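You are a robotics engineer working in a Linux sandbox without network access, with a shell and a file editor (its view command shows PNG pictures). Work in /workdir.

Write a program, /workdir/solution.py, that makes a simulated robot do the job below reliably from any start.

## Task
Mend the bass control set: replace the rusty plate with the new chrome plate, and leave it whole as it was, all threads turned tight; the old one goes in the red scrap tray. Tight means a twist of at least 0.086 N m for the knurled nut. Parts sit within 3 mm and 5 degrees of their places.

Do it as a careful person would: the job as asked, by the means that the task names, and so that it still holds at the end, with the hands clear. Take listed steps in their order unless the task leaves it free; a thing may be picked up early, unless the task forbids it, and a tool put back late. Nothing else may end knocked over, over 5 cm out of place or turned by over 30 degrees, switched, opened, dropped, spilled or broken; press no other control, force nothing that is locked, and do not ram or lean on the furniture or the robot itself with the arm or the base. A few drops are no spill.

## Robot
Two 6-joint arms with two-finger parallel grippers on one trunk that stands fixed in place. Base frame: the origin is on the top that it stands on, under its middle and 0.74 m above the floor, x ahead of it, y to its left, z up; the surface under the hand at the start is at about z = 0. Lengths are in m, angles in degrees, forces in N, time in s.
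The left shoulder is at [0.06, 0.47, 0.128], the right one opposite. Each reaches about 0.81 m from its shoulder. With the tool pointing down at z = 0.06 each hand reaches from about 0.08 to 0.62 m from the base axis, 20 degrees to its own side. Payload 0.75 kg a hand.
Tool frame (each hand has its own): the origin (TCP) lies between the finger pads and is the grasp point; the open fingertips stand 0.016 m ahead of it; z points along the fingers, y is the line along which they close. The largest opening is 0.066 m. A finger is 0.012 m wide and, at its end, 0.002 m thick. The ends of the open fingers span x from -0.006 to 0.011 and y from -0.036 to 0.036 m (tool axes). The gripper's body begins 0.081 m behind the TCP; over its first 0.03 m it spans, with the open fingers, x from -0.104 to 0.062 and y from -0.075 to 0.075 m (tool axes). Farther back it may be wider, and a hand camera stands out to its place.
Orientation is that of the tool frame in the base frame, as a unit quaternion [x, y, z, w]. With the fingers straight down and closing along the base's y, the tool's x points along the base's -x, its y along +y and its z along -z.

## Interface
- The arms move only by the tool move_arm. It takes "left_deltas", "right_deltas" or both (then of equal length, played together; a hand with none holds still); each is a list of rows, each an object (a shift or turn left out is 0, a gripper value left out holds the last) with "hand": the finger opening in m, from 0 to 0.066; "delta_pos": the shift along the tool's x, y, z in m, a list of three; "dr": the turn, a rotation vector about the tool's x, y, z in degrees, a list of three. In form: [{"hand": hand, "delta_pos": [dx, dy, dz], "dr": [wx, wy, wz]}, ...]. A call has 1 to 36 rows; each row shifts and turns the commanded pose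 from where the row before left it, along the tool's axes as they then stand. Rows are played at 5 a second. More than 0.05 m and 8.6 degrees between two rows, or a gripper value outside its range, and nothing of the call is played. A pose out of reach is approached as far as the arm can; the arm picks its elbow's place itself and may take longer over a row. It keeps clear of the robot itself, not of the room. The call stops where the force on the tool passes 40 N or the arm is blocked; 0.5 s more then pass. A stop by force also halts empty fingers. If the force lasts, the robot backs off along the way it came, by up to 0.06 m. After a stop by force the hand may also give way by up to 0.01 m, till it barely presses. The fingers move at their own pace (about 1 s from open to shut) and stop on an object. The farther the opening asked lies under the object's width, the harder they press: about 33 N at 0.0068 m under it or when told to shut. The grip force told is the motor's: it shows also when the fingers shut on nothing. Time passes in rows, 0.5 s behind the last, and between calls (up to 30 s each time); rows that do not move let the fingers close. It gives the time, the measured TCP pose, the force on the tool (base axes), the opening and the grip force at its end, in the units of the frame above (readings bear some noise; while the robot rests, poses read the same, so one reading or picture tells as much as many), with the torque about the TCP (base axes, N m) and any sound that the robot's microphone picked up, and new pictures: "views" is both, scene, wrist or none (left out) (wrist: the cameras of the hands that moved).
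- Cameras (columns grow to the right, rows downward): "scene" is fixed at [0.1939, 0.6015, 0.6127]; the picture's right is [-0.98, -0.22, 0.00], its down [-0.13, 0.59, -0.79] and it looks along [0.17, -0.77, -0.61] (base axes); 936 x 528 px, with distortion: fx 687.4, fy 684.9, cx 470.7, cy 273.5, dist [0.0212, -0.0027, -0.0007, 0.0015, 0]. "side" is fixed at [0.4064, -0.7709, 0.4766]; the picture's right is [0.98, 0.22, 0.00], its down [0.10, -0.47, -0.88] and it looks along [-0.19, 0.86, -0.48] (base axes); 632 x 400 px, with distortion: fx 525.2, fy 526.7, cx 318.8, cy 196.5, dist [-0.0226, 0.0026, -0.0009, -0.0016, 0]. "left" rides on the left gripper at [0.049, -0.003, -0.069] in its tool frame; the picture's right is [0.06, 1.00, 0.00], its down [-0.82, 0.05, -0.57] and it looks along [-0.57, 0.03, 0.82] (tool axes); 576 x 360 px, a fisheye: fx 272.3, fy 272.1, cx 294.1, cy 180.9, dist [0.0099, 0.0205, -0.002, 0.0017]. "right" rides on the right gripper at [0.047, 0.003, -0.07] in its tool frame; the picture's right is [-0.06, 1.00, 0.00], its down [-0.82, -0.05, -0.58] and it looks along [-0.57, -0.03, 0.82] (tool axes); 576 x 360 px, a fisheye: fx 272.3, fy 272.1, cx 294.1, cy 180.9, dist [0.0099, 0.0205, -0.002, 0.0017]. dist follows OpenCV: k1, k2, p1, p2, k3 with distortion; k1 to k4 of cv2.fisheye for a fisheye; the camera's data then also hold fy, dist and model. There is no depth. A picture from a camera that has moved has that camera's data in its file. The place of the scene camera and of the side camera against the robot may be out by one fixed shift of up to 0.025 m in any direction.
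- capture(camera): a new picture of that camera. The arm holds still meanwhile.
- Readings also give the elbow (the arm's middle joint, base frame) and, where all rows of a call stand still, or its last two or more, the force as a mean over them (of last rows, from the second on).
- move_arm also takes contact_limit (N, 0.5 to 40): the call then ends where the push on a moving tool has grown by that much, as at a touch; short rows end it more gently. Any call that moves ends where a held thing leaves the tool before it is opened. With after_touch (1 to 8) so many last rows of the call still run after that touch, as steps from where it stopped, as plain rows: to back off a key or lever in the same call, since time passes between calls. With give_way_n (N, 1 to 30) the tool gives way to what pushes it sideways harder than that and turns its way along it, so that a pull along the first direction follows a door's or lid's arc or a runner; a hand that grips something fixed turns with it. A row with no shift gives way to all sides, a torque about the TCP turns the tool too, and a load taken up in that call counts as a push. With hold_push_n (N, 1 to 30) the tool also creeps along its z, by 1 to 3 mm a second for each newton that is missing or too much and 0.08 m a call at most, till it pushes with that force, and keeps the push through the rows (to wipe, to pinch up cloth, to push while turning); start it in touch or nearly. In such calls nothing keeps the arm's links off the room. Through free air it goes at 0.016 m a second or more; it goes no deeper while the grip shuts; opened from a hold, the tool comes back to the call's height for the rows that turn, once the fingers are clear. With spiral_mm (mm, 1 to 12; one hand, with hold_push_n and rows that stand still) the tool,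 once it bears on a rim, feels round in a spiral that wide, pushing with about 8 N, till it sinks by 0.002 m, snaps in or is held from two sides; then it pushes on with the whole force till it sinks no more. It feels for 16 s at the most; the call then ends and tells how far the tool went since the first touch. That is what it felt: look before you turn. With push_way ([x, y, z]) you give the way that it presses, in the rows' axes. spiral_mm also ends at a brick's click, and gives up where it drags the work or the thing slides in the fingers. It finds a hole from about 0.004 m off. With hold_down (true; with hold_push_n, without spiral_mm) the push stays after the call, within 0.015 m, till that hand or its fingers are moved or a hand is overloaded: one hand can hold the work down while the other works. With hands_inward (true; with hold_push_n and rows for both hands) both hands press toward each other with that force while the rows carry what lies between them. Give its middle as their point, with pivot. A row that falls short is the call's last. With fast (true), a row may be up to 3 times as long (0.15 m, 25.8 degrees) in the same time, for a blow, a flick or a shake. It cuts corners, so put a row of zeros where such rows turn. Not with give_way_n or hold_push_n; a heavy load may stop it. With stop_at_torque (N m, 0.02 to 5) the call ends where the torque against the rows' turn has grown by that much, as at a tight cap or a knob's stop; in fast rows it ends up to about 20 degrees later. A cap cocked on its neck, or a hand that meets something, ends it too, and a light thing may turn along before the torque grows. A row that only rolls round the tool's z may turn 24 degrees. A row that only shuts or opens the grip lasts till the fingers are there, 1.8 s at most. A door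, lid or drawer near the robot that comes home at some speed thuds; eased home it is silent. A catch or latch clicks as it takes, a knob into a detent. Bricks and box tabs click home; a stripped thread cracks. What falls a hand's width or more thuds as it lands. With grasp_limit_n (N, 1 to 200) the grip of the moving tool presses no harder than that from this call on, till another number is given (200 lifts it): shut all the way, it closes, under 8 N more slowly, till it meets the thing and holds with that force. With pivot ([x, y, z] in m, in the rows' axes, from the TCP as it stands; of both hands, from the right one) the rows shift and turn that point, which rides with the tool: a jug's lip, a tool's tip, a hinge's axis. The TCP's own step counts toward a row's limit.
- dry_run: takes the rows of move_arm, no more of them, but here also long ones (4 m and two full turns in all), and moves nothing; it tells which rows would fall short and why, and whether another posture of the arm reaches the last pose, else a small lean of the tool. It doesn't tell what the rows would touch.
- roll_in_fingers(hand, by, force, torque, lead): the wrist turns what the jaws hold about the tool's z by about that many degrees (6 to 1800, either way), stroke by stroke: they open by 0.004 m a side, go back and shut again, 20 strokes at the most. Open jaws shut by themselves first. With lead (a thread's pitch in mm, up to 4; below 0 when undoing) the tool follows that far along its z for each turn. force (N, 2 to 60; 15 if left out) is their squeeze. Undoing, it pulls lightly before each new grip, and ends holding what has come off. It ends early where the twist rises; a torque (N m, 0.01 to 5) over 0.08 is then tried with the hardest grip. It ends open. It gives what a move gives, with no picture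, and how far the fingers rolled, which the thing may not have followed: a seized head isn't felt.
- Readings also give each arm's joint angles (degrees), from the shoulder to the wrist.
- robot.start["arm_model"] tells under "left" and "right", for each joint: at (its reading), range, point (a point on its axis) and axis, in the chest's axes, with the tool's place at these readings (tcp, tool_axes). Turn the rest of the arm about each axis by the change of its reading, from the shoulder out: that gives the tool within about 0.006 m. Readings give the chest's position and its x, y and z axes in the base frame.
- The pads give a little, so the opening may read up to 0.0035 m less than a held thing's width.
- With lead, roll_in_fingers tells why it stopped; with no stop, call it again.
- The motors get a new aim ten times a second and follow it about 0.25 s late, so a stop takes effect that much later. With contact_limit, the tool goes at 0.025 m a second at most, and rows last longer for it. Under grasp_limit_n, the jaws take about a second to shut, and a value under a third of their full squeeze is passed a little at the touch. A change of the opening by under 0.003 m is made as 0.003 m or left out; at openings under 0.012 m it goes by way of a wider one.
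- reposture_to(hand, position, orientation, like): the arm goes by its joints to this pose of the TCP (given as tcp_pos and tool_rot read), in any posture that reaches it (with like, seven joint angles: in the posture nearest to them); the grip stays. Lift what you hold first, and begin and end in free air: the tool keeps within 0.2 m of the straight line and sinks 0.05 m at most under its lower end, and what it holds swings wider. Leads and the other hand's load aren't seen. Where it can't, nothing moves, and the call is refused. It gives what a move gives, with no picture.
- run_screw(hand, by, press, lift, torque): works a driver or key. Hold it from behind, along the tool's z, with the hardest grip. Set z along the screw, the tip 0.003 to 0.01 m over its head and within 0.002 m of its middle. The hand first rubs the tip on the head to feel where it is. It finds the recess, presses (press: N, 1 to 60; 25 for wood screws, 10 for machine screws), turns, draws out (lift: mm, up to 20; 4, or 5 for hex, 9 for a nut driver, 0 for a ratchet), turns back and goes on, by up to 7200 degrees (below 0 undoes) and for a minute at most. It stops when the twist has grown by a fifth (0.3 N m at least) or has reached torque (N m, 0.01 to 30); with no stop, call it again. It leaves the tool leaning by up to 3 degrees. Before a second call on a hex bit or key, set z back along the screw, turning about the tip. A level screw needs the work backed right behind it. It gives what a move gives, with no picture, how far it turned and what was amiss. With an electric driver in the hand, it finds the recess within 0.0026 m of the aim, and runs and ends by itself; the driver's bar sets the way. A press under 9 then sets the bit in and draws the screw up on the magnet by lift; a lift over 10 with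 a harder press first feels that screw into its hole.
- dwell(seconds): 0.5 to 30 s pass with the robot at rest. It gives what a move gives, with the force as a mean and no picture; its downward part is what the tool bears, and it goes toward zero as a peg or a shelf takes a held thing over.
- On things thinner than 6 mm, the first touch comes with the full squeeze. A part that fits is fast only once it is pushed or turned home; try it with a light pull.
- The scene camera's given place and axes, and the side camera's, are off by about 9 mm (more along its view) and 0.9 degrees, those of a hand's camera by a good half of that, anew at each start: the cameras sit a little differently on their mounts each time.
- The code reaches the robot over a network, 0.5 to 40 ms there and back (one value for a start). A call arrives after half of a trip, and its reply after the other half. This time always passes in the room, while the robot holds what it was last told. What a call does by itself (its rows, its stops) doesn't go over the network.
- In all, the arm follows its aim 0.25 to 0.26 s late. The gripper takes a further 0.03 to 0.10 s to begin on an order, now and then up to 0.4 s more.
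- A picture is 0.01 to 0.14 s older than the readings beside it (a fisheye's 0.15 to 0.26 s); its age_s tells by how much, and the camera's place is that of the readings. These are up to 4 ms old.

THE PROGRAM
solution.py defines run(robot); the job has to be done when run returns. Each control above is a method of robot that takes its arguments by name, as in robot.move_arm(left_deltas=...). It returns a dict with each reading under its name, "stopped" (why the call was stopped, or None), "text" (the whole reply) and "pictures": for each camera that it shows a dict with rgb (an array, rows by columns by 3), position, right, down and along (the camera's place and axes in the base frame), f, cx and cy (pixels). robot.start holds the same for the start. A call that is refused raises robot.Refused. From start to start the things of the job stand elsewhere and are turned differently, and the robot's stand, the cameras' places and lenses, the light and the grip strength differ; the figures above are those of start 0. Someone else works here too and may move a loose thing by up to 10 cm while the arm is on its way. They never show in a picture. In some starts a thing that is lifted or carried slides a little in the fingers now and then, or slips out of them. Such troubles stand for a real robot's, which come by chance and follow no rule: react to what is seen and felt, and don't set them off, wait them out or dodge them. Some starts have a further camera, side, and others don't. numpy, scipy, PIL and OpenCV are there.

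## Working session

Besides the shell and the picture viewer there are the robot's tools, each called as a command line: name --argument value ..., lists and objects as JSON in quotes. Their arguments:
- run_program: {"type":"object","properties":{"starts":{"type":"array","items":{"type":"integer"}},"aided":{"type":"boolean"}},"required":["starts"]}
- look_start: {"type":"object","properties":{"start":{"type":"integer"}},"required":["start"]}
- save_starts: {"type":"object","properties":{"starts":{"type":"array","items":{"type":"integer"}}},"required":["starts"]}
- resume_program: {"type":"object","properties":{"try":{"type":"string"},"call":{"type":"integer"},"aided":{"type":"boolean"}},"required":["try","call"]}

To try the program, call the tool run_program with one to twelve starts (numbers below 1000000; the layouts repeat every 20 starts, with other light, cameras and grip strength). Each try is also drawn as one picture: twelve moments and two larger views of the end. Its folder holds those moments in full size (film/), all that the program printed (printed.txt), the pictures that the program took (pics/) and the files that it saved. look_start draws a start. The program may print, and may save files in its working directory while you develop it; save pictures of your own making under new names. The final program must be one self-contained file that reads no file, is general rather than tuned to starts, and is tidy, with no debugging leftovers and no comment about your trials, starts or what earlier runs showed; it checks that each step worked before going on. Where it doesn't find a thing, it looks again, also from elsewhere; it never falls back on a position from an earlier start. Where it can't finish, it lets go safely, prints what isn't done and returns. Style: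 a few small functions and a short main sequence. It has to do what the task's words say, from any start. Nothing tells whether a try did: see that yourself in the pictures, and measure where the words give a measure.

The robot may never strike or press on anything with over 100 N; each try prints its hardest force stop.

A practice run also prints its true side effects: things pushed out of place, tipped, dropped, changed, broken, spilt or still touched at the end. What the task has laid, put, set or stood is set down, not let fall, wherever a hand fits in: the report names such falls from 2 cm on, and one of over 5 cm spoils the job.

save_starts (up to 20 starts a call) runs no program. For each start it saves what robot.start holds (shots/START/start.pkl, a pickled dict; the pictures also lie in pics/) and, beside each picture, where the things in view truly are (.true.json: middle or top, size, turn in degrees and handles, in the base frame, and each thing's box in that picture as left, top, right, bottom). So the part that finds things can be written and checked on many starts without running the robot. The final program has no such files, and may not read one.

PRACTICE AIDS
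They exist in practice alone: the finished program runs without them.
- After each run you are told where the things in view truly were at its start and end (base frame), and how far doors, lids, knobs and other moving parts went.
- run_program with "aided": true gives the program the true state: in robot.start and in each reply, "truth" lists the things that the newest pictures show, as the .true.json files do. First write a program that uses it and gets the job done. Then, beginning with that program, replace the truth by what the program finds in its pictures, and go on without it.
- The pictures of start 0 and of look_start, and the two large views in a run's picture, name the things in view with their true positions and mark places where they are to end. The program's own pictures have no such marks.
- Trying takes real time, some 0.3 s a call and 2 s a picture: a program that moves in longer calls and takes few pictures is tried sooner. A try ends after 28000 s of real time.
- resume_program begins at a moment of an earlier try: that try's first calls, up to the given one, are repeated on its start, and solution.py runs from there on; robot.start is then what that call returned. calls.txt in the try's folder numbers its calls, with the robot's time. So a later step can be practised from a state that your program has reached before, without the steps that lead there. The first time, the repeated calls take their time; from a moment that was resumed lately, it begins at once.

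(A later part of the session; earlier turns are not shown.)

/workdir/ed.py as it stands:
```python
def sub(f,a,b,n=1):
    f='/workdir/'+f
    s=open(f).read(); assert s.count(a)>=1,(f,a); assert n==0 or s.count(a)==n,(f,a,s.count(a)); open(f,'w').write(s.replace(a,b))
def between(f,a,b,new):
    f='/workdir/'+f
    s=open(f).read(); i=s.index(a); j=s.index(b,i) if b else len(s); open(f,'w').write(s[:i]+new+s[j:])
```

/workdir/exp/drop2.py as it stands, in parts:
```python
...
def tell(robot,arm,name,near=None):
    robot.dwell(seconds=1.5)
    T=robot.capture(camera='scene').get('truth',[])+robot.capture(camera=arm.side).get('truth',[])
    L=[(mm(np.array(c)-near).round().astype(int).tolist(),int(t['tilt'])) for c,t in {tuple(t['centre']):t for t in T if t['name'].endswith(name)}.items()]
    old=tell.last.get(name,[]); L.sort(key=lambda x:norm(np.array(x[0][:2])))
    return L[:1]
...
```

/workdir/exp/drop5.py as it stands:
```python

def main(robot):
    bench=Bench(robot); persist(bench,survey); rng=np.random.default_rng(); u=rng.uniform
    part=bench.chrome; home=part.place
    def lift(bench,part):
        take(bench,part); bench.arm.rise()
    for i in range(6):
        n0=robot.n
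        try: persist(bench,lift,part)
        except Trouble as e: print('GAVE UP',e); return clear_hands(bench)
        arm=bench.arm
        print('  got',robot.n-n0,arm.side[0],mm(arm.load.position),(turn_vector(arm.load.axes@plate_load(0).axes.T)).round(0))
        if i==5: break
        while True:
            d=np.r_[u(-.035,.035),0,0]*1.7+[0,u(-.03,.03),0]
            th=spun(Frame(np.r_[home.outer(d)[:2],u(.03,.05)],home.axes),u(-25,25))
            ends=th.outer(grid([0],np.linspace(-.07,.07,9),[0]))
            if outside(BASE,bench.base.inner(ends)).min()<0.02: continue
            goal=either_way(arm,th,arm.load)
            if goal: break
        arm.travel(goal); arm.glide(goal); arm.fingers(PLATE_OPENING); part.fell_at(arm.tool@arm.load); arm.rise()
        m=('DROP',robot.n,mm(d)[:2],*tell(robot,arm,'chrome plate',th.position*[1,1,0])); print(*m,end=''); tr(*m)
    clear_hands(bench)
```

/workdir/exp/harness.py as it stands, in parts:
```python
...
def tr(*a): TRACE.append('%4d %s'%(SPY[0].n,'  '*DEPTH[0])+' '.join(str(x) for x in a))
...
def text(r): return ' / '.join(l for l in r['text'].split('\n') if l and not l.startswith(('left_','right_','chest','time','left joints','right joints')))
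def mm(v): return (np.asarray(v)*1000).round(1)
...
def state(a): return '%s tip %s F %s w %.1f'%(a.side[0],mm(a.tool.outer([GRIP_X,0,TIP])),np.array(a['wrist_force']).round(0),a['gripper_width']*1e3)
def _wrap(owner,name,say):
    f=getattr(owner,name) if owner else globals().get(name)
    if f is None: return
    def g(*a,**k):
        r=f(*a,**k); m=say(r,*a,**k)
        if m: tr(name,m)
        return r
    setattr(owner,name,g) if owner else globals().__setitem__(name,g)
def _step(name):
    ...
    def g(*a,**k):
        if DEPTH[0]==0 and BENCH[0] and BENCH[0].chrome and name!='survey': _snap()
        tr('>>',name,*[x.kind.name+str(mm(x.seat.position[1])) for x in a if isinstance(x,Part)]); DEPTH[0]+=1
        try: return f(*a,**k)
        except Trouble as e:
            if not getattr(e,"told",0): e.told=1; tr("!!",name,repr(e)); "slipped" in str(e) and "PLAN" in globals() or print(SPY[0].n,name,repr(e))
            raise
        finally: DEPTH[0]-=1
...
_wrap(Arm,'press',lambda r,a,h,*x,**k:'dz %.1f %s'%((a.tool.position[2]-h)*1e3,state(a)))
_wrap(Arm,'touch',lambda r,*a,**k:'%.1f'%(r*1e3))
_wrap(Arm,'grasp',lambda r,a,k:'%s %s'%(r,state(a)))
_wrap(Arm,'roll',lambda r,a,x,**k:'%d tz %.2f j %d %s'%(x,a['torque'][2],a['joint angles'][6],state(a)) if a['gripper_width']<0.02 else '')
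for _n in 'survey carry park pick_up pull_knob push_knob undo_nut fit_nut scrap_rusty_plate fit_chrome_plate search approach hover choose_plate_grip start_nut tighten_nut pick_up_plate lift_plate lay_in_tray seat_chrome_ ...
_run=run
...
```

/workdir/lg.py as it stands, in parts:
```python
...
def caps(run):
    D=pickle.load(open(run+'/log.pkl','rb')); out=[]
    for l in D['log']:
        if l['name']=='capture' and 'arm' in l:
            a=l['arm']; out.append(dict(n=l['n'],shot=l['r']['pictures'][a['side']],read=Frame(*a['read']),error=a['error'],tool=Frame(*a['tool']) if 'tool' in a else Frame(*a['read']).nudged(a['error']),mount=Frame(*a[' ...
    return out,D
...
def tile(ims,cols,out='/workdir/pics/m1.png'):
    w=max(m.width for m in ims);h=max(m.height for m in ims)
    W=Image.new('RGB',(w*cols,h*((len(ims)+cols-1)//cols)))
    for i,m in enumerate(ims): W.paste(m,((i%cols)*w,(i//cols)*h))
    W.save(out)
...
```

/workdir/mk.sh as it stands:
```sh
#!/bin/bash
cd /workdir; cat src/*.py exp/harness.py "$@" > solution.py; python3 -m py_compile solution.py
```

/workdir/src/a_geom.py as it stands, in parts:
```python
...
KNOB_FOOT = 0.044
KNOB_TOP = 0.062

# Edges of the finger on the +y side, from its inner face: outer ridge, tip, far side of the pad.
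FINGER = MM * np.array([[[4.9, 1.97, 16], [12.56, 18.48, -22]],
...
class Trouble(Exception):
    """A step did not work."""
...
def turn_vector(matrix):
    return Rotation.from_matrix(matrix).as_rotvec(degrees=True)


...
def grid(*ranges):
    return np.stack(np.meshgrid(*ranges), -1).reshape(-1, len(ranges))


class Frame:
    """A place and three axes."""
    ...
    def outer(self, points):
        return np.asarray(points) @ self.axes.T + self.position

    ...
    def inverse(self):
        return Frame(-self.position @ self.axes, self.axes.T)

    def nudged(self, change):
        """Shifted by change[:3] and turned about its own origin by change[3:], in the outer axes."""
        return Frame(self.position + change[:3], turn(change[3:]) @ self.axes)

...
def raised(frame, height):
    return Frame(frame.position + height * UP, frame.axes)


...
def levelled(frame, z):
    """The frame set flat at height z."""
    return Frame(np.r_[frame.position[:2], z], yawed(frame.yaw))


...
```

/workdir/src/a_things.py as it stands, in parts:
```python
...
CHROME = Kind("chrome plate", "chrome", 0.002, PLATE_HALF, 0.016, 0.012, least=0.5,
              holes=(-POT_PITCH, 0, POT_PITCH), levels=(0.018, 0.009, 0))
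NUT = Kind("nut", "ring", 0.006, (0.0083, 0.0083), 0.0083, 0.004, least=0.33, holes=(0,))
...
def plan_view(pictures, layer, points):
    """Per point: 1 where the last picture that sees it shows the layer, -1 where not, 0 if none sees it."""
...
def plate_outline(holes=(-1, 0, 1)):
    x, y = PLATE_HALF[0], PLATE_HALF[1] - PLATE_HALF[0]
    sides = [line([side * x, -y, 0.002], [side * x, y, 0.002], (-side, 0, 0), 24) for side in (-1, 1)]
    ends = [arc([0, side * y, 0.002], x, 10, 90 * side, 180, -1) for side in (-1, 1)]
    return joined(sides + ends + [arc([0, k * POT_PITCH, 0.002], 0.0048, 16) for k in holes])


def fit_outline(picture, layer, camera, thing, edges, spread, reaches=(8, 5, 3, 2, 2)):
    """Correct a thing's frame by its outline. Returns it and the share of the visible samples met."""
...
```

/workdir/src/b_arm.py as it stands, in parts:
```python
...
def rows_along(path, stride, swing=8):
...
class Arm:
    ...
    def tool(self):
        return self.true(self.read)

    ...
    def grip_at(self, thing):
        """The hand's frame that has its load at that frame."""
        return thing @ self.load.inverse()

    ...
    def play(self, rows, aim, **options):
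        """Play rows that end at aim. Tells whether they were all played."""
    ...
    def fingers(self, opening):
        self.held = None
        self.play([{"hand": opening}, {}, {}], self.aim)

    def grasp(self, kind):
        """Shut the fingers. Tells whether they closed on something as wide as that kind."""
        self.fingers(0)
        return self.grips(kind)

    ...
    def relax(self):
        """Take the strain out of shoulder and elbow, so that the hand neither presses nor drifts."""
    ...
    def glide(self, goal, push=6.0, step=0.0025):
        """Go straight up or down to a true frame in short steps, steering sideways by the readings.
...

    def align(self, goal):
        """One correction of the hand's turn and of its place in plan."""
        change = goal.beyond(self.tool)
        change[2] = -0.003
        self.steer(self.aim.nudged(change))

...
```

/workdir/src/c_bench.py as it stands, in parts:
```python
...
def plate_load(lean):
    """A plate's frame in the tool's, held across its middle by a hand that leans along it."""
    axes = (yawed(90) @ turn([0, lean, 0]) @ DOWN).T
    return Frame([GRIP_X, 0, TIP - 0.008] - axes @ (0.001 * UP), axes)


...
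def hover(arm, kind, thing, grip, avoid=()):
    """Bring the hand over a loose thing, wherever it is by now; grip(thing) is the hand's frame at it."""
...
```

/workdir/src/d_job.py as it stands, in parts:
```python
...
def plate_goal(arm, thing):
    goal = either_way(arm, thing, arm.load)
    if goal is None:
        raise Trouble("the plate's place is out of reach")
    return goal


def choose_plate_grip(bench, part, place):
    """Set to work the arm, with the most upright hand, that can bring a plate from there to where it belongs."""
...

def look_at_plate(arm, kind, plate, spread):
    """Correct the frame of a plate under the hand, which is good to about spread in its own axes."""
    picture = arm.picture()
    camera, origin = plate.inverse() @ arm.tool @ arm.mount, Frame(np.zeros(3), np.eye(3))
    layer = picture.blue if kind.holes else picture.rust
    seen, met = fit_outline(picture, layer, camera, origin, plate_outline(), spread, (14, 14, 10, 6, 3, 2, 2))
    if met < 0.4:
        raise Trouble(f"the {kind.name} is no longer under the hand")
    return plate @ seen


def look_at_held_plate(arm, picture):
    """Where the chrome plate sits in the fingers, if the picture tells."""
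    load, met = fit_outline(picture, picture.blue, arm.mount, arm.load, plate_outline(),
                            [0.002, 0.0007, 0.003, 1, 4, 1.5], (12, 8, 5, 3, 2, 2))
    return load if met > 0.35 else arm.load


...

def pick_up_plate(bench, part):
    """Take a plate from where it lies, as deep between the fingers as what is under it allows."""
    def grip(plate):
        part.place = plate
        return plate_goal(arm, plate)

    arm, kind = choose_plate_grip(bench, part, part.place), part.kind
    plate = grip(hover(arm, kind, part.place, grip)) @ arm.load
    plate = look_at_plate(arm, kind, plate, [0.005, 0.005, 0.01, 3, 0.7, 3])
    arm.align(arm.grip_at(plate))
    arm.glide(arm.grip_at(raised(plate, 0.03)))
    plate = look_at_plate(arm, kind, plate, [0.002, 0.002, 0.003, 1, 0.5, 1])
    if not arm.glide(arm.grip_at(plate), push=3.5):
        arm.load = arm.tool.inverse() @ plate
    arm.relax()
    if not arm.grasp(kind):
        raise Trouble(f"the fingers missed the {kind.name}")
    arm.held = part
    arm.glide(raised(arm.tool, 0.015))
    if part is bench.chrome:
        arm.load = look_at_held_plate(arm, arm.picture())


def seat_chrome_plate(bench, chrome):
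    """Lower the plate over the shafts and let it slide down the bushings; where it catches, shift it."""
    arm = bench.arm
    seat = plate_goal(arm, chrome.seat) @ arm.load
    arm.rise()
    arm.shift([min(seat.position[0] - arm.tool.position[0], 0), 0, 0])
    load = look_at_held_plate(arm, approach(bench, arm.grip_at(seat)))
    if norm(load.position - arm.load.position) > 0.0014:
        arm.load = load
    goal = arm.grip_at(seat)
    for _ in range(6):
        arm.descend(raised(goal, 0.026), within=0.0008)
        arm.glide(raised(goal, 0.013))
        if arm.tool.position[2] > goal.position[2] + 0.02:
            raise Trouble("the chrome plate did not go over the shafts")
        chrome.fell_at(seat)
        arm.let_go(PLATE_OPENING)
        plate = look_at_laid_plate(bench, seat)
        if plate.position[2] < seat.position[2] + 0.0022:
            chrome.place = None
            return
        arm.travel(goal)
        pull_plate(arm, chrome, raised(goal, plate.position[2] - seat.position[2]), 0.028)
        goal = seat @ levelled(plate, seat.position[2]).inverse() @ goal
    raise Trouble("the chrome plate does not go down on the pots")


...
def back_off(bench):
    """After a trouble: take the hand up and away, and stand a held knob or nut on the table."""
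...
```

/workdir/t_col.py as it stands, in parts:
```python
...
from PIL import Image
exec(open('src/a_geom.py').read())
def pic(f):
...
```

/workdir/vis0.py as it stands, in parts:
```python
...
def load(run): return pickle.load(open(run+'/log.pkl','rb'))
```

```bash
cd /workdir; for s in 4 1; do awk '$1>=140 && $1<=330' runs/057_start$s/trace.txt | grep -E "find|fit_outline|glide|grasp|DROP" | cut -c1-150 | sed 's/  */ /g' | head -24; echo; done; python3 - <<'E'
from lg import *
ims=[]
for s,n in((4,255),(1,199),(1,259),(2,346),(7,209),(0,270),(11,191),(11,230),(13,266),(16,337),(16,380),(0,680)):
    C,D=caps('runs/057_start%d'%s); c=[c for c in C if c['n']<=n][-1]; im=Image.fromarray(c['shot']['rgb']).resize((480,300)); ImageDraw.Draw(im).text((5,5),'%d %d'%(s,c['n']),fill=(255,0,0)); ims.append(im)
tile(ims,4)
E
```

```text
 141 glide True miss [ 0.6 0.6 0.4 0.1 -0.1 0.4] l tip [319.1 345.7 28.6] F [1. 1. 4.] w 31.0
 146 DROP 143 [53.9 4.2] ([1, -5, 1], 0)
 156 find chrome plate r30 [316. 342.8 0. ] [ -0. -0. -125.8] d [-2. -2.] s 0.95
 159 fit_outline [-0.1 0.8 1.6] [-0.6 -0. -0.8] d [-0.1 0.8 1.6 -0.6 -0. -0.8] q 1.00
 176 glide True miss [ 0.8 -0.6 -0.1 0. -0. 0.1] l tip [317.4 341.9 24.5] F [2. 0. 3.] w 46.1
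 178 fit_outline [-2.4 -0.2 -0.5] [ 0.8 -0. 0.1] d [-2.4 -0.2 -0.5 0.8 -0. 0.1] q 0.94
 185 glide False miss [ 0.4 -0. 7.9 0.5 0.3 -0.1] l tip [318.3 344.6 2.1] F [ 1. -2. 12.] w 46.1
 190 grasp False l tip [321.9 343.7 3.2] F [ 2. -2. -1.] w 0.0
 205 glide True miss [-1.5 0.6 -0.9 0.3 0.7 0.1] l tip [319.4 345.6 22.4] F [-0. -0. -6.] w 9.9
 216 find chrome plate r30 [326. 356.8 0. ] [ -0. -0. -125.8] d [10. 14.] s 0.94
 221 find chrome plate r30 [328. 354.8 0. ] [ -0. -0. -125.8] d [ 2. -2.] s 0.94
 224 fit_outline [ 0.3 -0.9 1.4] [-0.4 0.1 0.4] d [ 0.3 -0.9 1.4 -0.4 0.1 0.4] q 1.00
 241 glide True miss [-0.4 -0.4 0.3 -0.1 -0.2 -0.1] l tip [326.8 354.7 24.7] F [1. 1. 5.] w 46.1
 243 fit_outline [-2.2 0. -0.6] [ 0.6 -0. 0.1] d [-2.2 0. -0.6 0.6 -0. 0.1] q 0.98
 250 glide False miss [0.1 1. 8.2 0.1 0.4 0.1] l tip [328.5 357.9 2.1] F [-1. 0. 14.] w 46.1
 255 grasp False l tip [331.5 356.5 3.2] F [-1. 1. -1.] w 0.0
 270 glide True miss [-1.3 0.7 0.2 0.3 0.7 -0. ] l tip [330.8 356.7 23.5] F [ 0. -1. -6.] w 9.9
 281 find chrome plate r30 [336. 368.8 0. ] [ -0. -0. -125.8] d [ 8. 14.] s 0.93
 286 find chrome plate r30 [338. 366.8 0. ] [ -0. -0. -125.8] d [ 2. -2.] s 0.95
 289 fit_outline [-0.2 -0.5 1.1] [-0.2 -0.1 0.3] d [-0.2 -0.5 1.1 -0.2 -0.1 0.3] q 1.00
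 306 glide True miss [ 0.1 -0.7 0.2 0.1 -0.3 -0.3] l tip [337.9 366.6 24.3] F [ 0. -1. 4.] w 46.1
 308 fit_outline [-2.4 -0.2 -0.3] [ 0.4 -0. 0. ] d [-2.4 -0.2 -0.3 0.4 -0. 0. ] q 0.94
 315 glide False miss [-0.5 0.2 8.2 0.5 0.2 -0.2] l tip [338.3 369.6 2.1] F [-5. 2. 12.] w 46.1
 320 grasp False l tip [340.8 367.6 3.1] F [-0. -3. -0.] w 0.0

 149 glide True miss [ 0.2 -0.4 0.1 -0. 0.2 0. ] l tip [392.2 221.9 29.1] F [ 2. -1. 3.] w 31.1
 154 DROP 151 [-20.9 -14.9] ([-4, -2, 10], 34)
 164 find chrome plate r30 [386.7 224.1 0. ] [ 0. 0. 123.2] d [-4. 2.] s 0.67
 169 find chrome plate r30 [388.7 226.1 0. ] [ 0. 0. 123.2] d [2. 2.] s 0.72
 172 fit_outline [ 2.1 2. -15.2] [ 2.5 -0. 0.8] d [ 2.1 2. -15.2 2.5 -0. 0.8] q 0.56
 191 glide True miss [ 0.7 -0.5 0.4 -0.4 -0.6 0. ] l tip [392.7 225. 8.3] F [ 2. -2. 4.] w 45.9
 193 fit_outline [-3.9 -0.1 2.4] [-1.4 -0. 0.8] d [-3.9 -0.1 2.4 -1.4 -0. 0.8] q 0.46
 194 glide False miss [ 1.9 -2.2 25. 0.3 -1.7 -0.7] l tip [391.7 226.6 5.2] F [ 5. -4. 9.] w 45.9
 199 grasp False l tip [393.5 225.9 6.8] F [-1. -1. 1.] w 0.0
 215 glide True miss [ 0.1 0.5 -0.1 0.5 0.7 -0.1] l tip [393.7 227.1 27.4] F [-2. -1. -6.] w 10.0
 226 find chrome plate r30 [382.7 230.1 0. ] [ 0. 0. 126.2] d [-6. 4.] s 0.90
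 229 fit_outline [-1.1 -0.7 -0.3] [-0.3 -0.1 -1.5] d [-1.1 -0.7 -0.3 -0.3 -0.1 -1.5] q 0.83
 246 glide True miss [ 0. 0.9 -0.6 0.1 -0.1 0.2] l tip [381.5 231.4 22.1] F [ 1. -1. 4.] w 45.9
 248 fit_outline [-2.2 2.4 1.2] [-0. -0.1 0.8] d [-2.2 2.4 1.2 -0. -0.1 0.8] q 0.75
 254 glide False miss [ 0.6 -0.2 12. -0.2 -0.3 0.1] l tip [382.9 233.5 5.9] F [ 1. -2. 11.] w 45.5
 259 grasp False l tip [385.2 232.3 5.8] F [-1. -0. -1.] w 0.0
 274 glide True miss [-1.7 0.9 0. 0.7 1.3 0.2] l tip [382.8 234.7 26.2] F [ 0. 0. -6.] w 10.0
 285 find chrome plate r30 [376.7 234.1 0. ] [ 0. 0. 126.2] d [-6. 4.] s 0.93
 288 fit_outline [1. 0.5 2.7] [-2.8 -0.1 1.2] d [ 1. 0.5 2.7 -2.8 -0.1 1.2] q 0.92
 304 glide True miss [-0.1 0.4 0.5 0. 0.1 -0. ] l tip [377.3 233.8 26.2] F [-0. 0. 3.] w 45.9
 306 fit_outline [-1.7 2.4 -0.8] [ 1.2 -0.1 0.6] d [-1.7 2.4 -0.8 1.2 -0.1 0.6] q 0.79
 312 glide False miss [ 0.4 0.1 11.8 -1.1 0.7 0.2] l tip [378.5 236. 6.6] F [ 0. -1. 10.] w 45.5
 317 grasp False l tip [379.2 236.7 6.9] F [-2. 2. -1.] w 0.0
```

View /workdir/pics/m1.png

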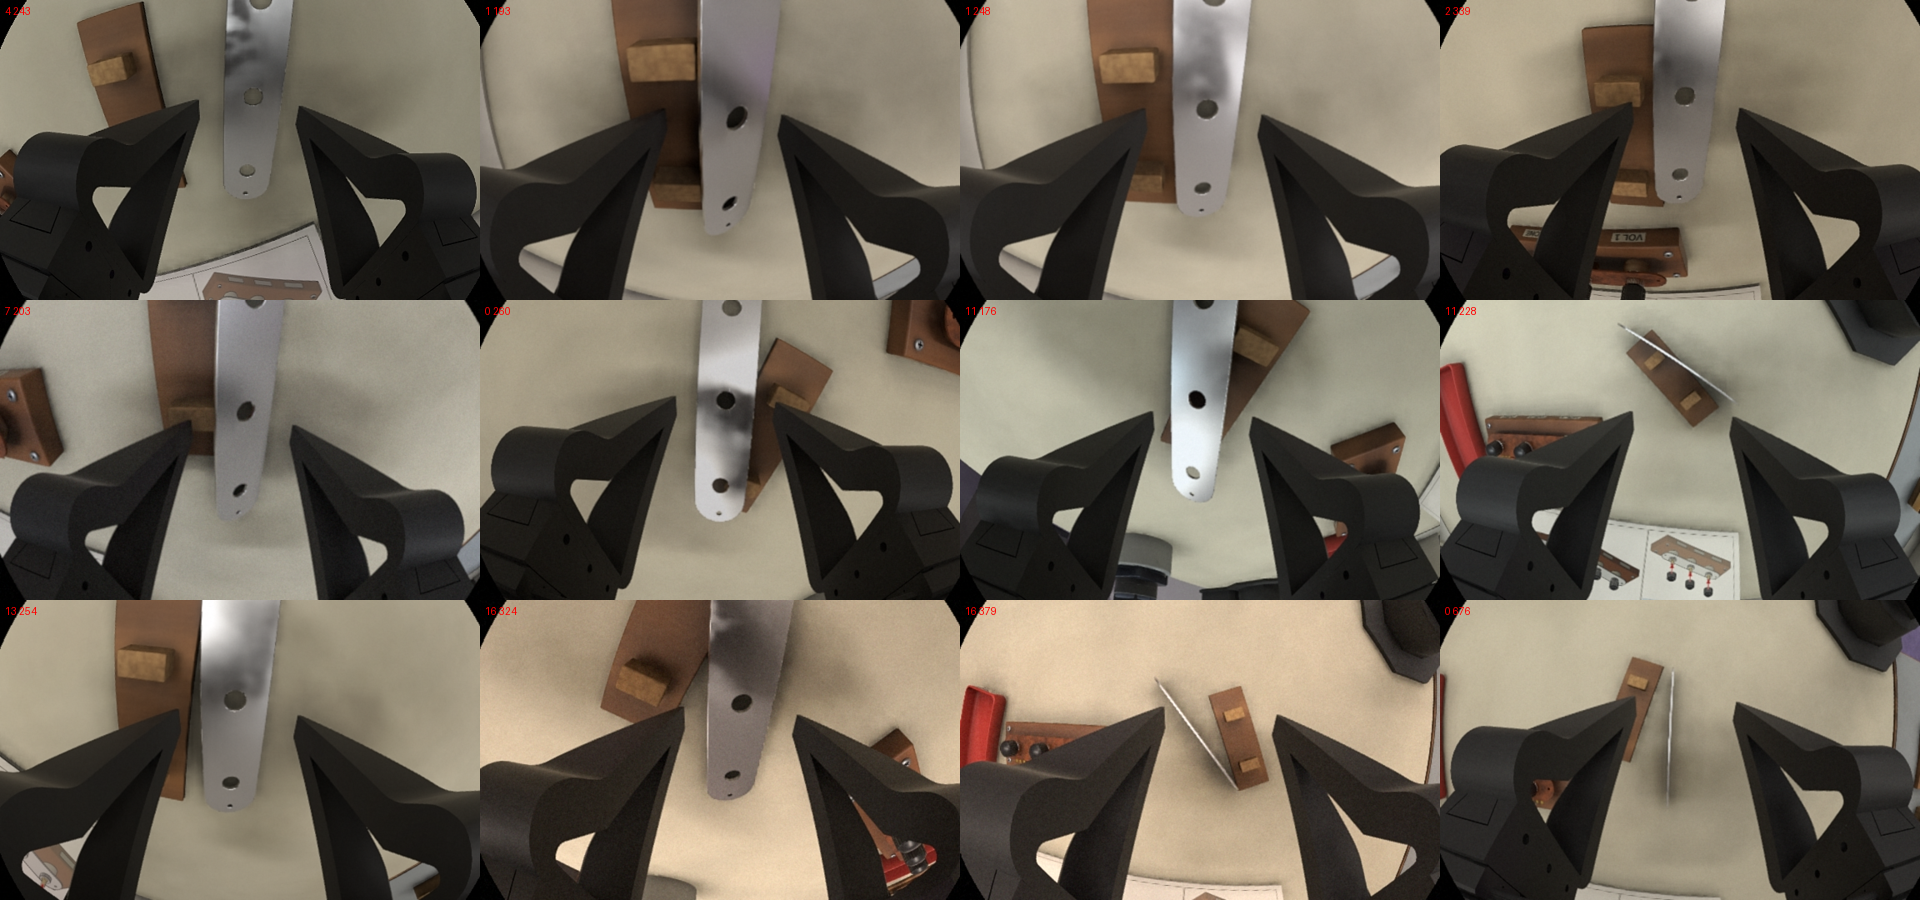

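```bash
cd /workdir; python3 - <<'E'
from ed import *
between('src/d_job.py','def look_at_plate','def look_at_held_plate','''def look_at_plate(arm, picture, kind, plate, spread):
    """Correct the frame of a plate under the hand, which is good to about spread in its own axes."""
    camera, origin = plate.inverse() @ arm.tool @ arm.mount, Frame(np.zeros(3), np.eye(3))
    layer = picture.blue if kind.holes else picture.rust
    seen, met = fit_outline(picture, layer, camera, origin, plate_outline(), spread, (14, 14, 10, 6, 3, 2, 2))
    if met < 0.4:
        raise Trouble(f"the {kind.name} is no longer under the hand")
    return plate @ seen


''')
between('src/d_job.py','def pick_up_plate','def seat_chrome_plate','''def way_out(picture, plate):
    """The way away from wood that a fallen plate lies on or against; None if it lies free."""
    strips = [grid(side * np.linspace(0.02, 0.032, 4), np.linspace(-0.06, 0.06, 13), [0]) for side in (-1, 1)]
    wood = [(plan_view([picture], "wood", plate.outer(strip)) > 0).mean() for strip in strips]
    if plate.position[2] < REST_TOP - 0.005 and max(wood) > 0.08:
        return np.copysign(1, wood[0] - wood[1]) * levelled(plate, 0).axes[:, 0]


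def drag_plate(arm, part, way):
    """Press the fingertips on a plate that cannot be gripped where it lies, and draw it aside."""
    goal = arm.grip_at(levelled(part.place, 0.008))
    arm.fingers(0.012)
    arm.align(goal)
    arm.glide(goal, push=3.5)
    arm.wipe(0.04 * way)
    part.place = Frame(part.place.position + 0.02 * way, part.place.axes)
    raise Trouble(f"the {part.kind.name} did not lie free")


def pick_up_plate(bench, part):
    """Take a plate from where it lies, as deep between the fingers as what is under it allows."""
    def grip(plate):
        part.place = plate
        return plate_goal(arm, plate)

    arm, kind = choose_plate_grip(bench, part, part.place), part.kind
    plate = grip(hover(arm, kind, part.place, grip)) @ arm.load
    picture = arm.picture()
    plate = part.place = look_at_plate(arm, picture, kind, plate, [0.005, 0.005, 0.01, 3, 0.7, 3])
    way = way_out(picture, plate)
    if way is not None:
        drag_plate(arm, part, way)
    arm.align(arm.grip_at(plate))
    arm.glide(arm.grip_at(raised(plate, 0.03)))
    plate = look_at_plate(arm, arm.picture(), kind, plate, [0.002, 0.002, 0.003, 1, 0.5, 1])
    if arm.glide(arm.grip_at(plate), push=3.5):
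        arm.relax()
    else:
        arm.load = arm.tool.inverse() @ plate
    if not arm.grasp(kind):
        raise Trouble(f"the fingers missed the {kind.name}")
    arm.held = part
    arm.glide(raised(arm.tool, 0.015))
    if part is bench.chrome:
        arm.load = look_at_held_plate(arm, arm.picture())


''')
sub('src/b_arm.py','''    def align(self, goal):''','''    def wipe(self, vector):
        """Slide along whatever the fingertips touch, pressing lightly on it."""
        self.play(rows_along([self.aim, self.aim.nudged(np.r_[vector, 0, 0, 0])], 0.002), self.aim, hold_push_n=4)
        self.aim = self.read.nudged(-self.sag)

    def align(self, goal):''')
sub('src/a_geom.py','''KNOB_TOP = 0.062
''','''KNOB_TOP = 0.062
REST_TOP = 0.018          # of the blocks that the new plate lies on
''')
sub('src/a_things.py','levels=(0.018, 0.009, 0)','levels=(REST_TOP, 0.009, 0)')
sub('exp/harness.py',"back_off stand_up'","back_off drag_plate'")
sub('exp/harness.py',"_wrap(Arm,'touch',","_wrap(Arm,'wipe',lambda r,a,v:'%s %s'%(mm(v),state(a)))\n_wrap(Arm,'touch',")
sub('exp/harness.py','''"slipped" in str(e) and "PLAN" in globals() or print(SPY[0].n,name,repr(e))''','''"slipped" in str(e) and "PLAN" in globals() and 0 or print(SPY[0].n,str(e).replace("the ","").replace("chrome plate","")[:28],end="; ")''')
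sub('exp/drop5.py',"print('  got',robot.n-n0,arm.side[0],mm(arm.load.position),(turn_vector(arm.load.axes@plate_load(0).axes.T)).round(0))","print('  got',mm(arm.load.position).round(),(turn_vector(arm.load.axes@plate_load(0).axes.T)).round(0))")
sub('exp/drop5.py',"m=('DROP',robot.n,mm(d)[:2],*tell(robot,arm,'chrome plate',th.position*[1,1,0])); print(*m,end=''); tr(*m)","T=tell(robot,arm,'chrome plate',th.position*[1,1,0]); m=('DROP',robot.n,T and (T[0][0][2],T[0][1])); print(*m,end=' '); tr(*m)")
E
cat >> exp/drop5.py <<'E'
def persist(bench, step, *arguments):
    for attempt in range(5):
        try:
            if attempt: back_off(bench)
            return step(bench, *arguments)
        except Trouble as trouble: last = trouble
    raise last
E
./mk.sh exp/drop2.py exp/drop5.py
```

```text
(no output)
```

run_program --starts '[0,1,2,4,7,11]' --aided true

```text
start 0: the program ran to its end; ended at 1015 s after 1018 calls; force stops 0; side effects: none; picture: runs/058_start0/film.png
truly, at the start (base frame, m): chrome plate middle [0.268, 0.137, 0.019], turned -23.0 degrees; knurled nut middle [0.366, 0.012, 0.039], turned -90.0 degrees; dome knob middle [0.366, 0.012, 0.053], turned -90.0 degrees; knurled nut middle [0.366, -0.04, 0.039], turned -90.0 degrees; dome knob middle [0.366, -0.04, 0.053], turned -90.0 degrees; knurled nut middle [0.366, -0.092, 0.039], turned -90.0 degrees; dome knob middle [0.366, -0.092, 0.053], turned -90.0 degrees; rusty plate middle [0.366, -0.04, 0.035], turned -90.0 degrees; red scrap tray top [0.318, -0.256, 0.004], turned -88.0 degrees; scrap tray middle [0.318, -0.256, 0.014], turned -88.0 degrees; plate rest middle [0.268, 0.137, 0.009], turned -113.0 degrees; leaflet middle [0.608, 0.037, 0.133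], turned -94.0 degrees; ferrite bar middle [0.296, -0.48, 0.018], turned -90.0 degrees; keeper bar middle [0.351, -0.48, 0.018], turned -90.0 degrees; ribbed board middle [0.351, -0.48, 0.007], turned -90.0 degrees; keeper bar middle [0.406, -0.48, 0.018], turned -90.0 degrees
truly, at the end (base frame, m): chrome plate middle [0.269, 0.034, 0.004], turned 55.0 degrees; knurled nut middle [0.366, 0.012, 0.039], turned -90.0 degrees; dome knob middle [0.366, 0.012, 0.053], turned -90.0 degrees; knurled nut middle [0.366, -0.04, 0.039], turned -90.0 degrees; dome knob middle [0.366, -0.04, 0.053], turned -90.0 degrees; knurled nut middle [0.366, -0.092, 0.039], turned -90.0 degrees; dome knob middle [0.366, -0.092, 0.053], turned -90.0 degrees; rusty plate middle [0.366, -0.04, 0.035], turned -90.0 degrees; red scrap tray top [0.318, -0.256, 0.004], turned -88.0 degrees; ferrite bar middle [0.296, -0.48, 0.018], turned -90.0 degrees; keeper bar middle [0.351, -0.48, 0.018], turned -90.0 degrees; scrap tray middle [0.318, -0.256, 0.014], turned -88.0 degrees; ribbed board middle [0.351, -0.48, 0.007], turned -90.0 degrees; keeper bar middle [0.406, -0.48, 0.018], turned -90.0 degrees; plate rest middle [0.264, 0.124, 0.009], turned -109.0 degrees; pickup base middle [0.291, -0.66, 0.023], turned -90.0 degrees
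  got [ 4. -0.  8.] [  0. -16.   0.]
DROP 225 (1, 0) 264  did not lie free;   got [ 0.  0. 17.] [  0. -15.   0.]
DROP 370 (4, 4) 410  did not lie free;   got [-1.  0. 17.] [ -1. -16.  -0.]
DROP 522 (4, 9) 559  did not lie free;   got [ 1. -0. 17.] [  0. -15.   1.]
DROP 652 (19, 0)   got [1. 0. 8.] [ -0. -17.  -0.]
DROP 732 (4, 5) 770  did not lie free; 832  did not lie free; 892  did not lie free;   got [ 2.  0. 14.] [-0. -0. -1.]
calls 1018 real 796

start 1: the program ran to its end; ended at 558 s after 574 calls; force stops 0; side effects: none; picture: runs/058_start1/film.png
truly, at the start (base frame, m): chrome plate middle [0.405, 0.202, 0.019], turned 32.0 degrees; knurled nut middle [0.316, 0.062, 0.039], turned -90.0 degrees; dome knob middle [0.316, 0.062, 0.053], turned -90.0 degrees; knurled nut middle [0.316, 0.01, 0.039], turned -90.0 degrees; dome knob middle [0.316, 0.01, 0.053], turned -90.0 degrees; knurled nut middle [0.316, -0.042, 0.039], turned -90.0 degrees; dome knob middle [0.316, -0.042, 0.053], turned -90.0 degrees; rusty plate middle [0.316, 0.01, 0.035], turned -90.0 degrees; red scrap tray top [0.223, -0.042, 0.004], turned 5.0 degrees; scrap tray middle [0.223, -0.042, 0.014], turned 5.0 degrees; plate rest middle [0.405, 0.202, 0.009], turned -58.0 degrees; leaflet middle [0.492, -0.111, 0.133], turned -82.0 degrees; keeper bar middle [0.301, -0.43, 0.018], turned -90.0 degrees; ferrite bar middle [0.246, -0.43, 0.018], turned -90.0 degrees
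truly, at the end (base frame, m): chrome plate middle [0.379, 0.308, 0.001], turned 14.0 degrees; knurled nut middle [0.316, 0.062, 0.039], turned -90.0 degrees; dome knob middle [0.316, 0.062, 0.053], turned -90.0 degrees; knurled nut middle [0.316, 0.01, 0.039], turned -90.0 degrees; dome knob middle [0.316, 0.01, 0.053], turned -90.0 degrees; knurled nut middle [0.316, -0.042, 0.039], turned -90.0 degrees; dome knob middle [0.316, -0.042, 0.053], turned -90.0 degrees; rusty plate middle [0.316, 0.01, 0.035], turned -90.0 degrees; red scrap tray top [0.223, -0.042, 0.004], turned 5.0 degrees; ferrite bar middle [0.246, -0.43, 0.018], turned -90.0 degrees; keeper bar middle [0.301, -0.43, 0.018], turned -90.0 degrees; ribbed board middle [0.301, -0.43, 0.007], turned -90.0 degrees; keeper bar middle [0.356, -0.43, 0.018], turned -90.0 degrees; pickup base middle [0.241, -0.61, 0.023], turned -90.0 degrees; plate rest middle [0.405, 0.202, 0.009], turned -58.0 degrees; pickup shell middle [0.361, -0.61, 0.011], turned -90.0 degrees
  got [2. 0. 8.] [ 1. -1. -0.]
DROP 154 (19, 0)   got [ 2. -0.  9.] [ 1. -1. -0.]
DROP 232 (1, 0) 281  slipped out of fingers; 351  slipped out of fingers; 421  slipped out of fingers; 487  slipped out of fingers; 556  slipped out of fingers; GAVE UP the chrome plate slipped out of the fingers
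calls 574 real 531

start 2: the program ran to its end; ended at 927 s after 937 calls; force stops 0; side effects: none; picture: runs/058_start2/film.png
truly, at the start (base frame, m): chrome plate middle [0.242, 0.136, 0.019], turned -10.0 degrees; knurled nut middle [0.366, 0.112, 0.039], turned -90.0 degrees; dome knob middle [0.366, 0.112, 0.053], turned -90.0 degrees; knurled nut middle [0.366, 0.06, 0.039], turned -90.0 degrees; dome knob middle [0.366, 0.06, 0.053], turned -90.0 degrees; knurled nut middle [0.366, 0.008, 0.039], turned -90.0 degrees; dome knob middle [0.366, 0.008, 0.053], turned -90.0 degrees; rusty plate middle [0.366, 0.06, 0.035], turned -90.0 degrees; red scrap tray top [0.34, -0.152, 0.004], turned -96.0 degrees; plate rest middle [0.242, 0.136, 0.009], turned -100.0 degrees; scrap tray middle [0.34, -0.152, 0.014], turned -96.0 degrees; leaflet middle [0.588, 0.034, 0.133], turned -89.0 degrees; keeper bar middle [0.351, -0.38, 0.018], turned -90.0 degrees; ferrite bar middle [0.296, -0.38, 0.018], turned -90.0 degrees; keeper bar middle [0.406, -0.38, 0.018], turned -90.0 degrees; ribbed board middle [0.351, -0.38, 0.007], turned -90.0 degrees
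truly, at the end (base frame, m): chrome plate middle [0.238, 0.191, 0.001], turned -26.0 degrees; knurled nut middle [0.366, 0.112, 0.039], turned -90.0 degrees; dome knob middle [0.366, 0.112, 0.053], turned -90.0 degrees; knurled nut middle [0.366, 0.06, 0.039], turned -90.0 degrees; dome knob middle [0.366, 0.06, 0.053], turned -90.0 degrees; knurled nut middle [0.366, 0.008, 0.039], turned -90.0 degrees; dome knob middle [0.366, 0.008, 0.053], turned -90.0 degrees; rusty plate middle [0.366, 0.06, 0.035], turned -90.0 degrees; red scrap tray top [0.34, -0.152, 0.004], turned -96.0 degrees; ferrite bar middle [0.296, -0.38, 0.018], turned -90.0 degrees; keeper bar middle [0.351, -0.38, 0.018], turned -90.0 degrees; ribbed board middle [0.351, -0.38, 0.007], turned -90.0 degrees; keeper bar middle [0.406, -0.38, 0.018], turned -90.0 degrees; pickup base middle [0.291, -0.56, 0.023], turned -90.0 degrees; pickup shell middle [0.411, -0.56, 0.011], turned -90.0 degrees; plate rest middle [0.243, 0.13, 0.009], turned -106.0 degrees
  got [ 2.  0. 10.] [ 0. -0.  0.]
DROP 150 (4, 5) 185  did not lie free;   got [ 1. -0. 14.] [ 1. -1. -0.]
DROP 285 (5, 8) 320  did not lie free; 376  did not lie free; 433  did not lie free;   got [ 3.  0. 16.] [-0. -1.  0.]
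DROP 527 (4, 5) 562  did not lie free;   got [ 3.  0. 17.] [-0. -2. -0.]
DROP 653 (4, 7) 687  did not lie free; 744  did not lie free;   got [ 1. -0. 15.] [ 1. -2. -0.]
DROP 846 (1, 0)   got [ 3.  0. 17.] [-0. -1. -0.]
calls 937 real 758

start 4: the program ran to its end; ended at 644 s after 645 calls; force stops 0; side effects: none; picture: runs/058_start4/film.png
truly, at the start (base frame, m): chrome plate middle [0.296, 0.291, 0.019], turned -29.0 degrees; knurled nut middle [0.266, 0.112, 0.039], turned -90.0 degrees; dome knob middle [0.266, 0.112, 0.053], turned -90.0 degrees; knurled nut middle [0.266, 0.06, 0.039], turned -90.0 degrees; dome knob middle [0.266, 0.06, 0.053], turned -90.0 degrees; knurled nut middle [0.266, 0.008, 0.039], turned -90.0 degrees; dome knob middle [0.266, 0.008, 0.053], turned -90.0 degrees; rusty plate middle [0.266, 0.06, 0.035], turned -90.0 degrees; red scrap tray top [0.298, -0.105, 0.004], turned 82.0 degrees; scrap tray middle [0.298, -0.105, 0.014], turned 82.0 degrees; plate rest middle [0.296, 0.291, 0.009], turned -119.0 degrees; leaflet middle [0.549, 0.128, 0.133], turned -90.0 degrees; keeper bar middle [0.306, -0.38, 0.018], turned -90.0 degrees; keeper bar middle [0.251, -0.38, 0.018], turned -90.0 degrees; ribbed board middle [0.251, -0.38, 0.007], turned -90.0 degrees; ferrite bar middle [0.196, -0.38, 0.018], turned -90.0 degrees
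truly, at the end (base frame, m): chrome plate middle [0.274, 0.271, 0.013], turned -22.0 degrees; knurled nut middle [0.266, 0.112, 0.039], turned -90.0 degrees; dome knob middle [0.266, 0.112, 0.053], turned -90.0 degrees; knurled nut middle [0.266, 0.06, 0.039], turned -90.0 degrees; dome knob middle [0.266, 0.06, 0.053], turned -90.0 degrees; knurled nut middle [0.266, 0.008, 0.039], turned -90.0 degrees; dome knob middle [0.266, 0.008, 0.053], turned -90.0 degrees; rusty plate middle [0.266, 0.06, 0.035], turned -90.0 degrees; red scrap tray top [0.298, -0.105, 0.004], turned 82.0 degrees; plate rest middle [0.294, 0.288, 0.009], turned -122.0 degrees; keeper bar middle [0.251, -0.38, 0.018], turned -90.0 degrees; ferrite bar middle [0.196, -0.38, 0.018], turned -90.0 degrees; keeper bar middle [0.306, -0.38, 0.018], turned -90.0 degrees; ribbed board middle [0.251, -0.38, 0.007], turned -90.0 degrees; pickup base middle [0.191, -0.56, 0.023], turned -90.0 degrees; pickup shell middle [0.311, -0.56, 0.011], turned -90.0 degrees
  got [2. 0. 8.] [ 0. -1. -0.]
DROP 146 (1, 0)   got [ 3.  0. 17.] [ 0. -2. -0.]
DROP 218 (4, 12) 257  did not lie free; 314  did not lie free;   got [ 3.  0. 18.] [ 0. -2. -0.]
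DROP 408 (4, 11) 447  did not lie free; 503  did not lie free;   got [ 3.  0. 17.] [-0. -2. -0.]
END Trouble('the chrome plate slipped out of the fingers')
calls 645 real 609

start 7: the program ran to its end; ended at 1491 s after 1152 calls; force stops 0; side effects: none; picture: runs/058_start7/film.png
truly, at the start (base frame, m): chrome plate middle [0.222, 0.254, 0.019], turned 7.0 degrees; knurled nut middle [0.266, 0.112, 0.039], turned -90.0 degrees; dome knob middle [0.266, 0.112, 0.053], turned -90.0 degrees; knurled nut middle [0.266, 0.06, 0.039], turned -90.0 degrees; dome knob middle [0.266, 0.06, 0.053], turned -90.0 degrees; knurled nut middle [0.266, 0.008, 0.039], turned -90.0 degrees; dome knob middle [0.266, 0.008, 0.053], turned -90.0 degrees; rusty plate middle [0.266, 0.06, 0.035], turned -90.0 degrees; red scrap tray top [0.156, -0.04, 0.004], turned -166.0 degrees; scrap tray middle [0.156, -0.04, 0.014], turned -166.0 degrees; leaflet middle [0.522, -0.043, 0.133], turned -97.0 degrees; plate rest middle [0.222, 0.254, 0.009], turned -83.0 degrees; keeper bar middle [0.306, -0.38, 0.018], turned -90.0 degrees; keeper bar middle [0.251, -0.38, 0.018], turned -90.0 degrees; ribbed board middle [0.251, -0.38, 0.007], turned -90.0 degrees; ferrite bar middle [0.196, -0.38, 0.018], turned -90.0 degrees
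truly, at the end (base frame, m): chrome plate middle [0.217, 0.276, 0.011], turned 10.0 degrees; knurled nut middle [0.266, 0.112, 0.039], turned -90.0 degrees; dome knob middle [0.266, 0.112, 0.053], turned -90.0 degrees; knurled nut middle [0.266, 0.06, 0.039], turned -90.0 degrees; dome knob middle [0.266, 0.06, 0.053], turned -90.0 degrees; knurled nut middle [0.266, 0.008, 0.039], turned -90.0 degrees; dome knob middle [0.266, 0.008, 0.053], turned -90.0 degrees; rusty plate middle [0.266, 0.06, 0.035], turned -90.0 degrees; red scrap tray top [0.156, -0.04, 0.004], turned -166.0 degrees; keeper bar middle [0.251, -0.38, 0.018], turned -90.0 degrees; keeper bar middle [0.306, -0.38, 0.018], turned -90.0 degrees; ferrite bar middle [0.196, -0.38, 0.018], turned -90.0 degrees; ribbed board middle [0.251, -0.38, 0.007], turned -90.0 degrees; plate rest middle [0.224, 0.256, 0.009], turned -80.0 degrees; pickup shell middle [0.311, -0.56, 0.011], turned -90.0 degrees; pickup base middle [0.191, -0.56, 0.023], turned -90.0 degrees
  got [3. 0. 9.] [ 0. -0. -0.]
DROP 145 (4, 9) 180  did not lie free;   got [ 3.  0. 18.] [-0. -0. -0.]
DROP 273 (4, 11) 312  did not lie free; 365  did not lie free; 419  did not lie free; 476  did not lie free;   got [ 2.  0. 16.] [ 0. -1. -0.]
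DROP 569 (11, 41) 674  was not found; 793  was not found; 912  was not found; 1031  was not found; 1150  was not found; GAVE UP the chrome plate was not found
calls 1152 real 1389

start 11: the program ran to its end; ended at 528 s after 473 calls; force stops 0; side effects: none; picture: runs/058_start11/film.png
truly, at the start (base frame, m): chrome plate middle [0.228, 0.195, 0.019], turned 38.0 degrees; knurled nut middle [0.316, 0.062, 0.039], turned -90.0 degrees; dome knob middle [0.316, 0.062, 0.053], turned -90.0 degrees; knurled nut middle [0.316, 0.01, 0.039], turned -90.0 degrees; dome knob middle [0.316, 0.01, 0.053], turned -90.0 degrees; knurled nut middle [0.316, -0.042, 0.039], turned -90.0 degrees; dome knob middle [0.316, -0.042, 0.053], turned -90.0 degrees; rusty plate middle [0.316, 0.01, 0.035], turned -90.0 degrees; red scrap tray top [0.306, -0.162, 0.004], turned -81.0 degrees; scrap tray middle [0.306, -0.162, 0.014], turned -81.0 degrees; plate rest middle [0.228, 0.195, 0.009], turned -52.0 degrees; leaflet middle [0.542, 0.091, 0.133], turned -94.0 degrees; keeper bar middle [0.301, -0.43, 0.018], turned -90.0 degrees; keeper bar middle [0.356, -0.43, 0.018], turned -90.0 degrees; ribbed board middle [0.301, -0.43, 0.007], turned -90.0 degrees; ferrite bar middle [0.246, -0.43, 0.018], turned -90.0 degrees
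truly, at the end (base frame, m): chrome plate middle [0.241, 0.276, 0.011], turned -67.0 degrees; knurled nut middle [0.316, 0.062, 0.039], turned -90.0 degrees; dome knob middle [0.316, 0.062, 0.053], turned -90.0 degrees; knurled nut middle [0.316, 0.01, 0.039], turned -90.0 degrees; dome knob middle [0.316, 0.01, 0.053], turned -90.0 degrees; knurled nut middle [0.316, -0.042, 0.039], turned -90.0 degrees; dome knob middle [0.316, -0.042, 0.053], turned -90.0 degrees; rusty plate middle [0.316, 0.01, 0.035], turned -90.0 degrees; red scrap tray top [0.306, -0.162, 0.004], turned -81.0 degrees; ferrite bar middle [0.246, -0.43, 0.018], turned -90.0 degrees; keeper bar middle [0.301, -0.43, 0.018], turned -90.0 degrees; ribbed board middle [0.301, -0.43, 0.007], turned -90.0 degrees; keeper bar middle [0.356, -0.43, 0.018], turned -90.0 degrees; plate rest middle [0.228, 0.188, 0.009], turned -51.0 degrees; pickup base middle [0.241, -0.61, 0.023], turned -90.0 degrees; scrap tray middle [0.306, -0.162, 0.014], turned -81.0 degrees
  got [ 3. -0.  9.] [-0. -1.  0.]
DROP 146 (19, 0)   got [3. 0. 9.] [ 0.  0. -0.]
DROP 221 (12, 17) 252  did not lie free; 302  did not lie free; 352  did not lie free; 403  did not lie free; 455  did not lie free; GAVE UP the chrome plate did not lie free
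calls 473 real 540
```

```bash
cd /workdir && wc -l src/*.py && ls runs | tail -20 && cat mk.sh
```

```text
  352 src/a_geom.py
  101 src/a_things.py
  287 src/b_arm.py
  196 src/c_bench.py
  502 src/d_job.py
 1438 total
054_start6
054_start7
054_start77
054_start9
055_start6
056_start6
057_start0
057_start1
057_start11
057_start13
057_start16
057_start2
057_start4
057_start7
058_start0
058_start1
058_start11
058_start2
058_start4
058_start7
#!/bin/bash
cd /workdir; cat src/*.py exp/harness.py "$@" > solution.py; python3 -m py_compile solution.py
```

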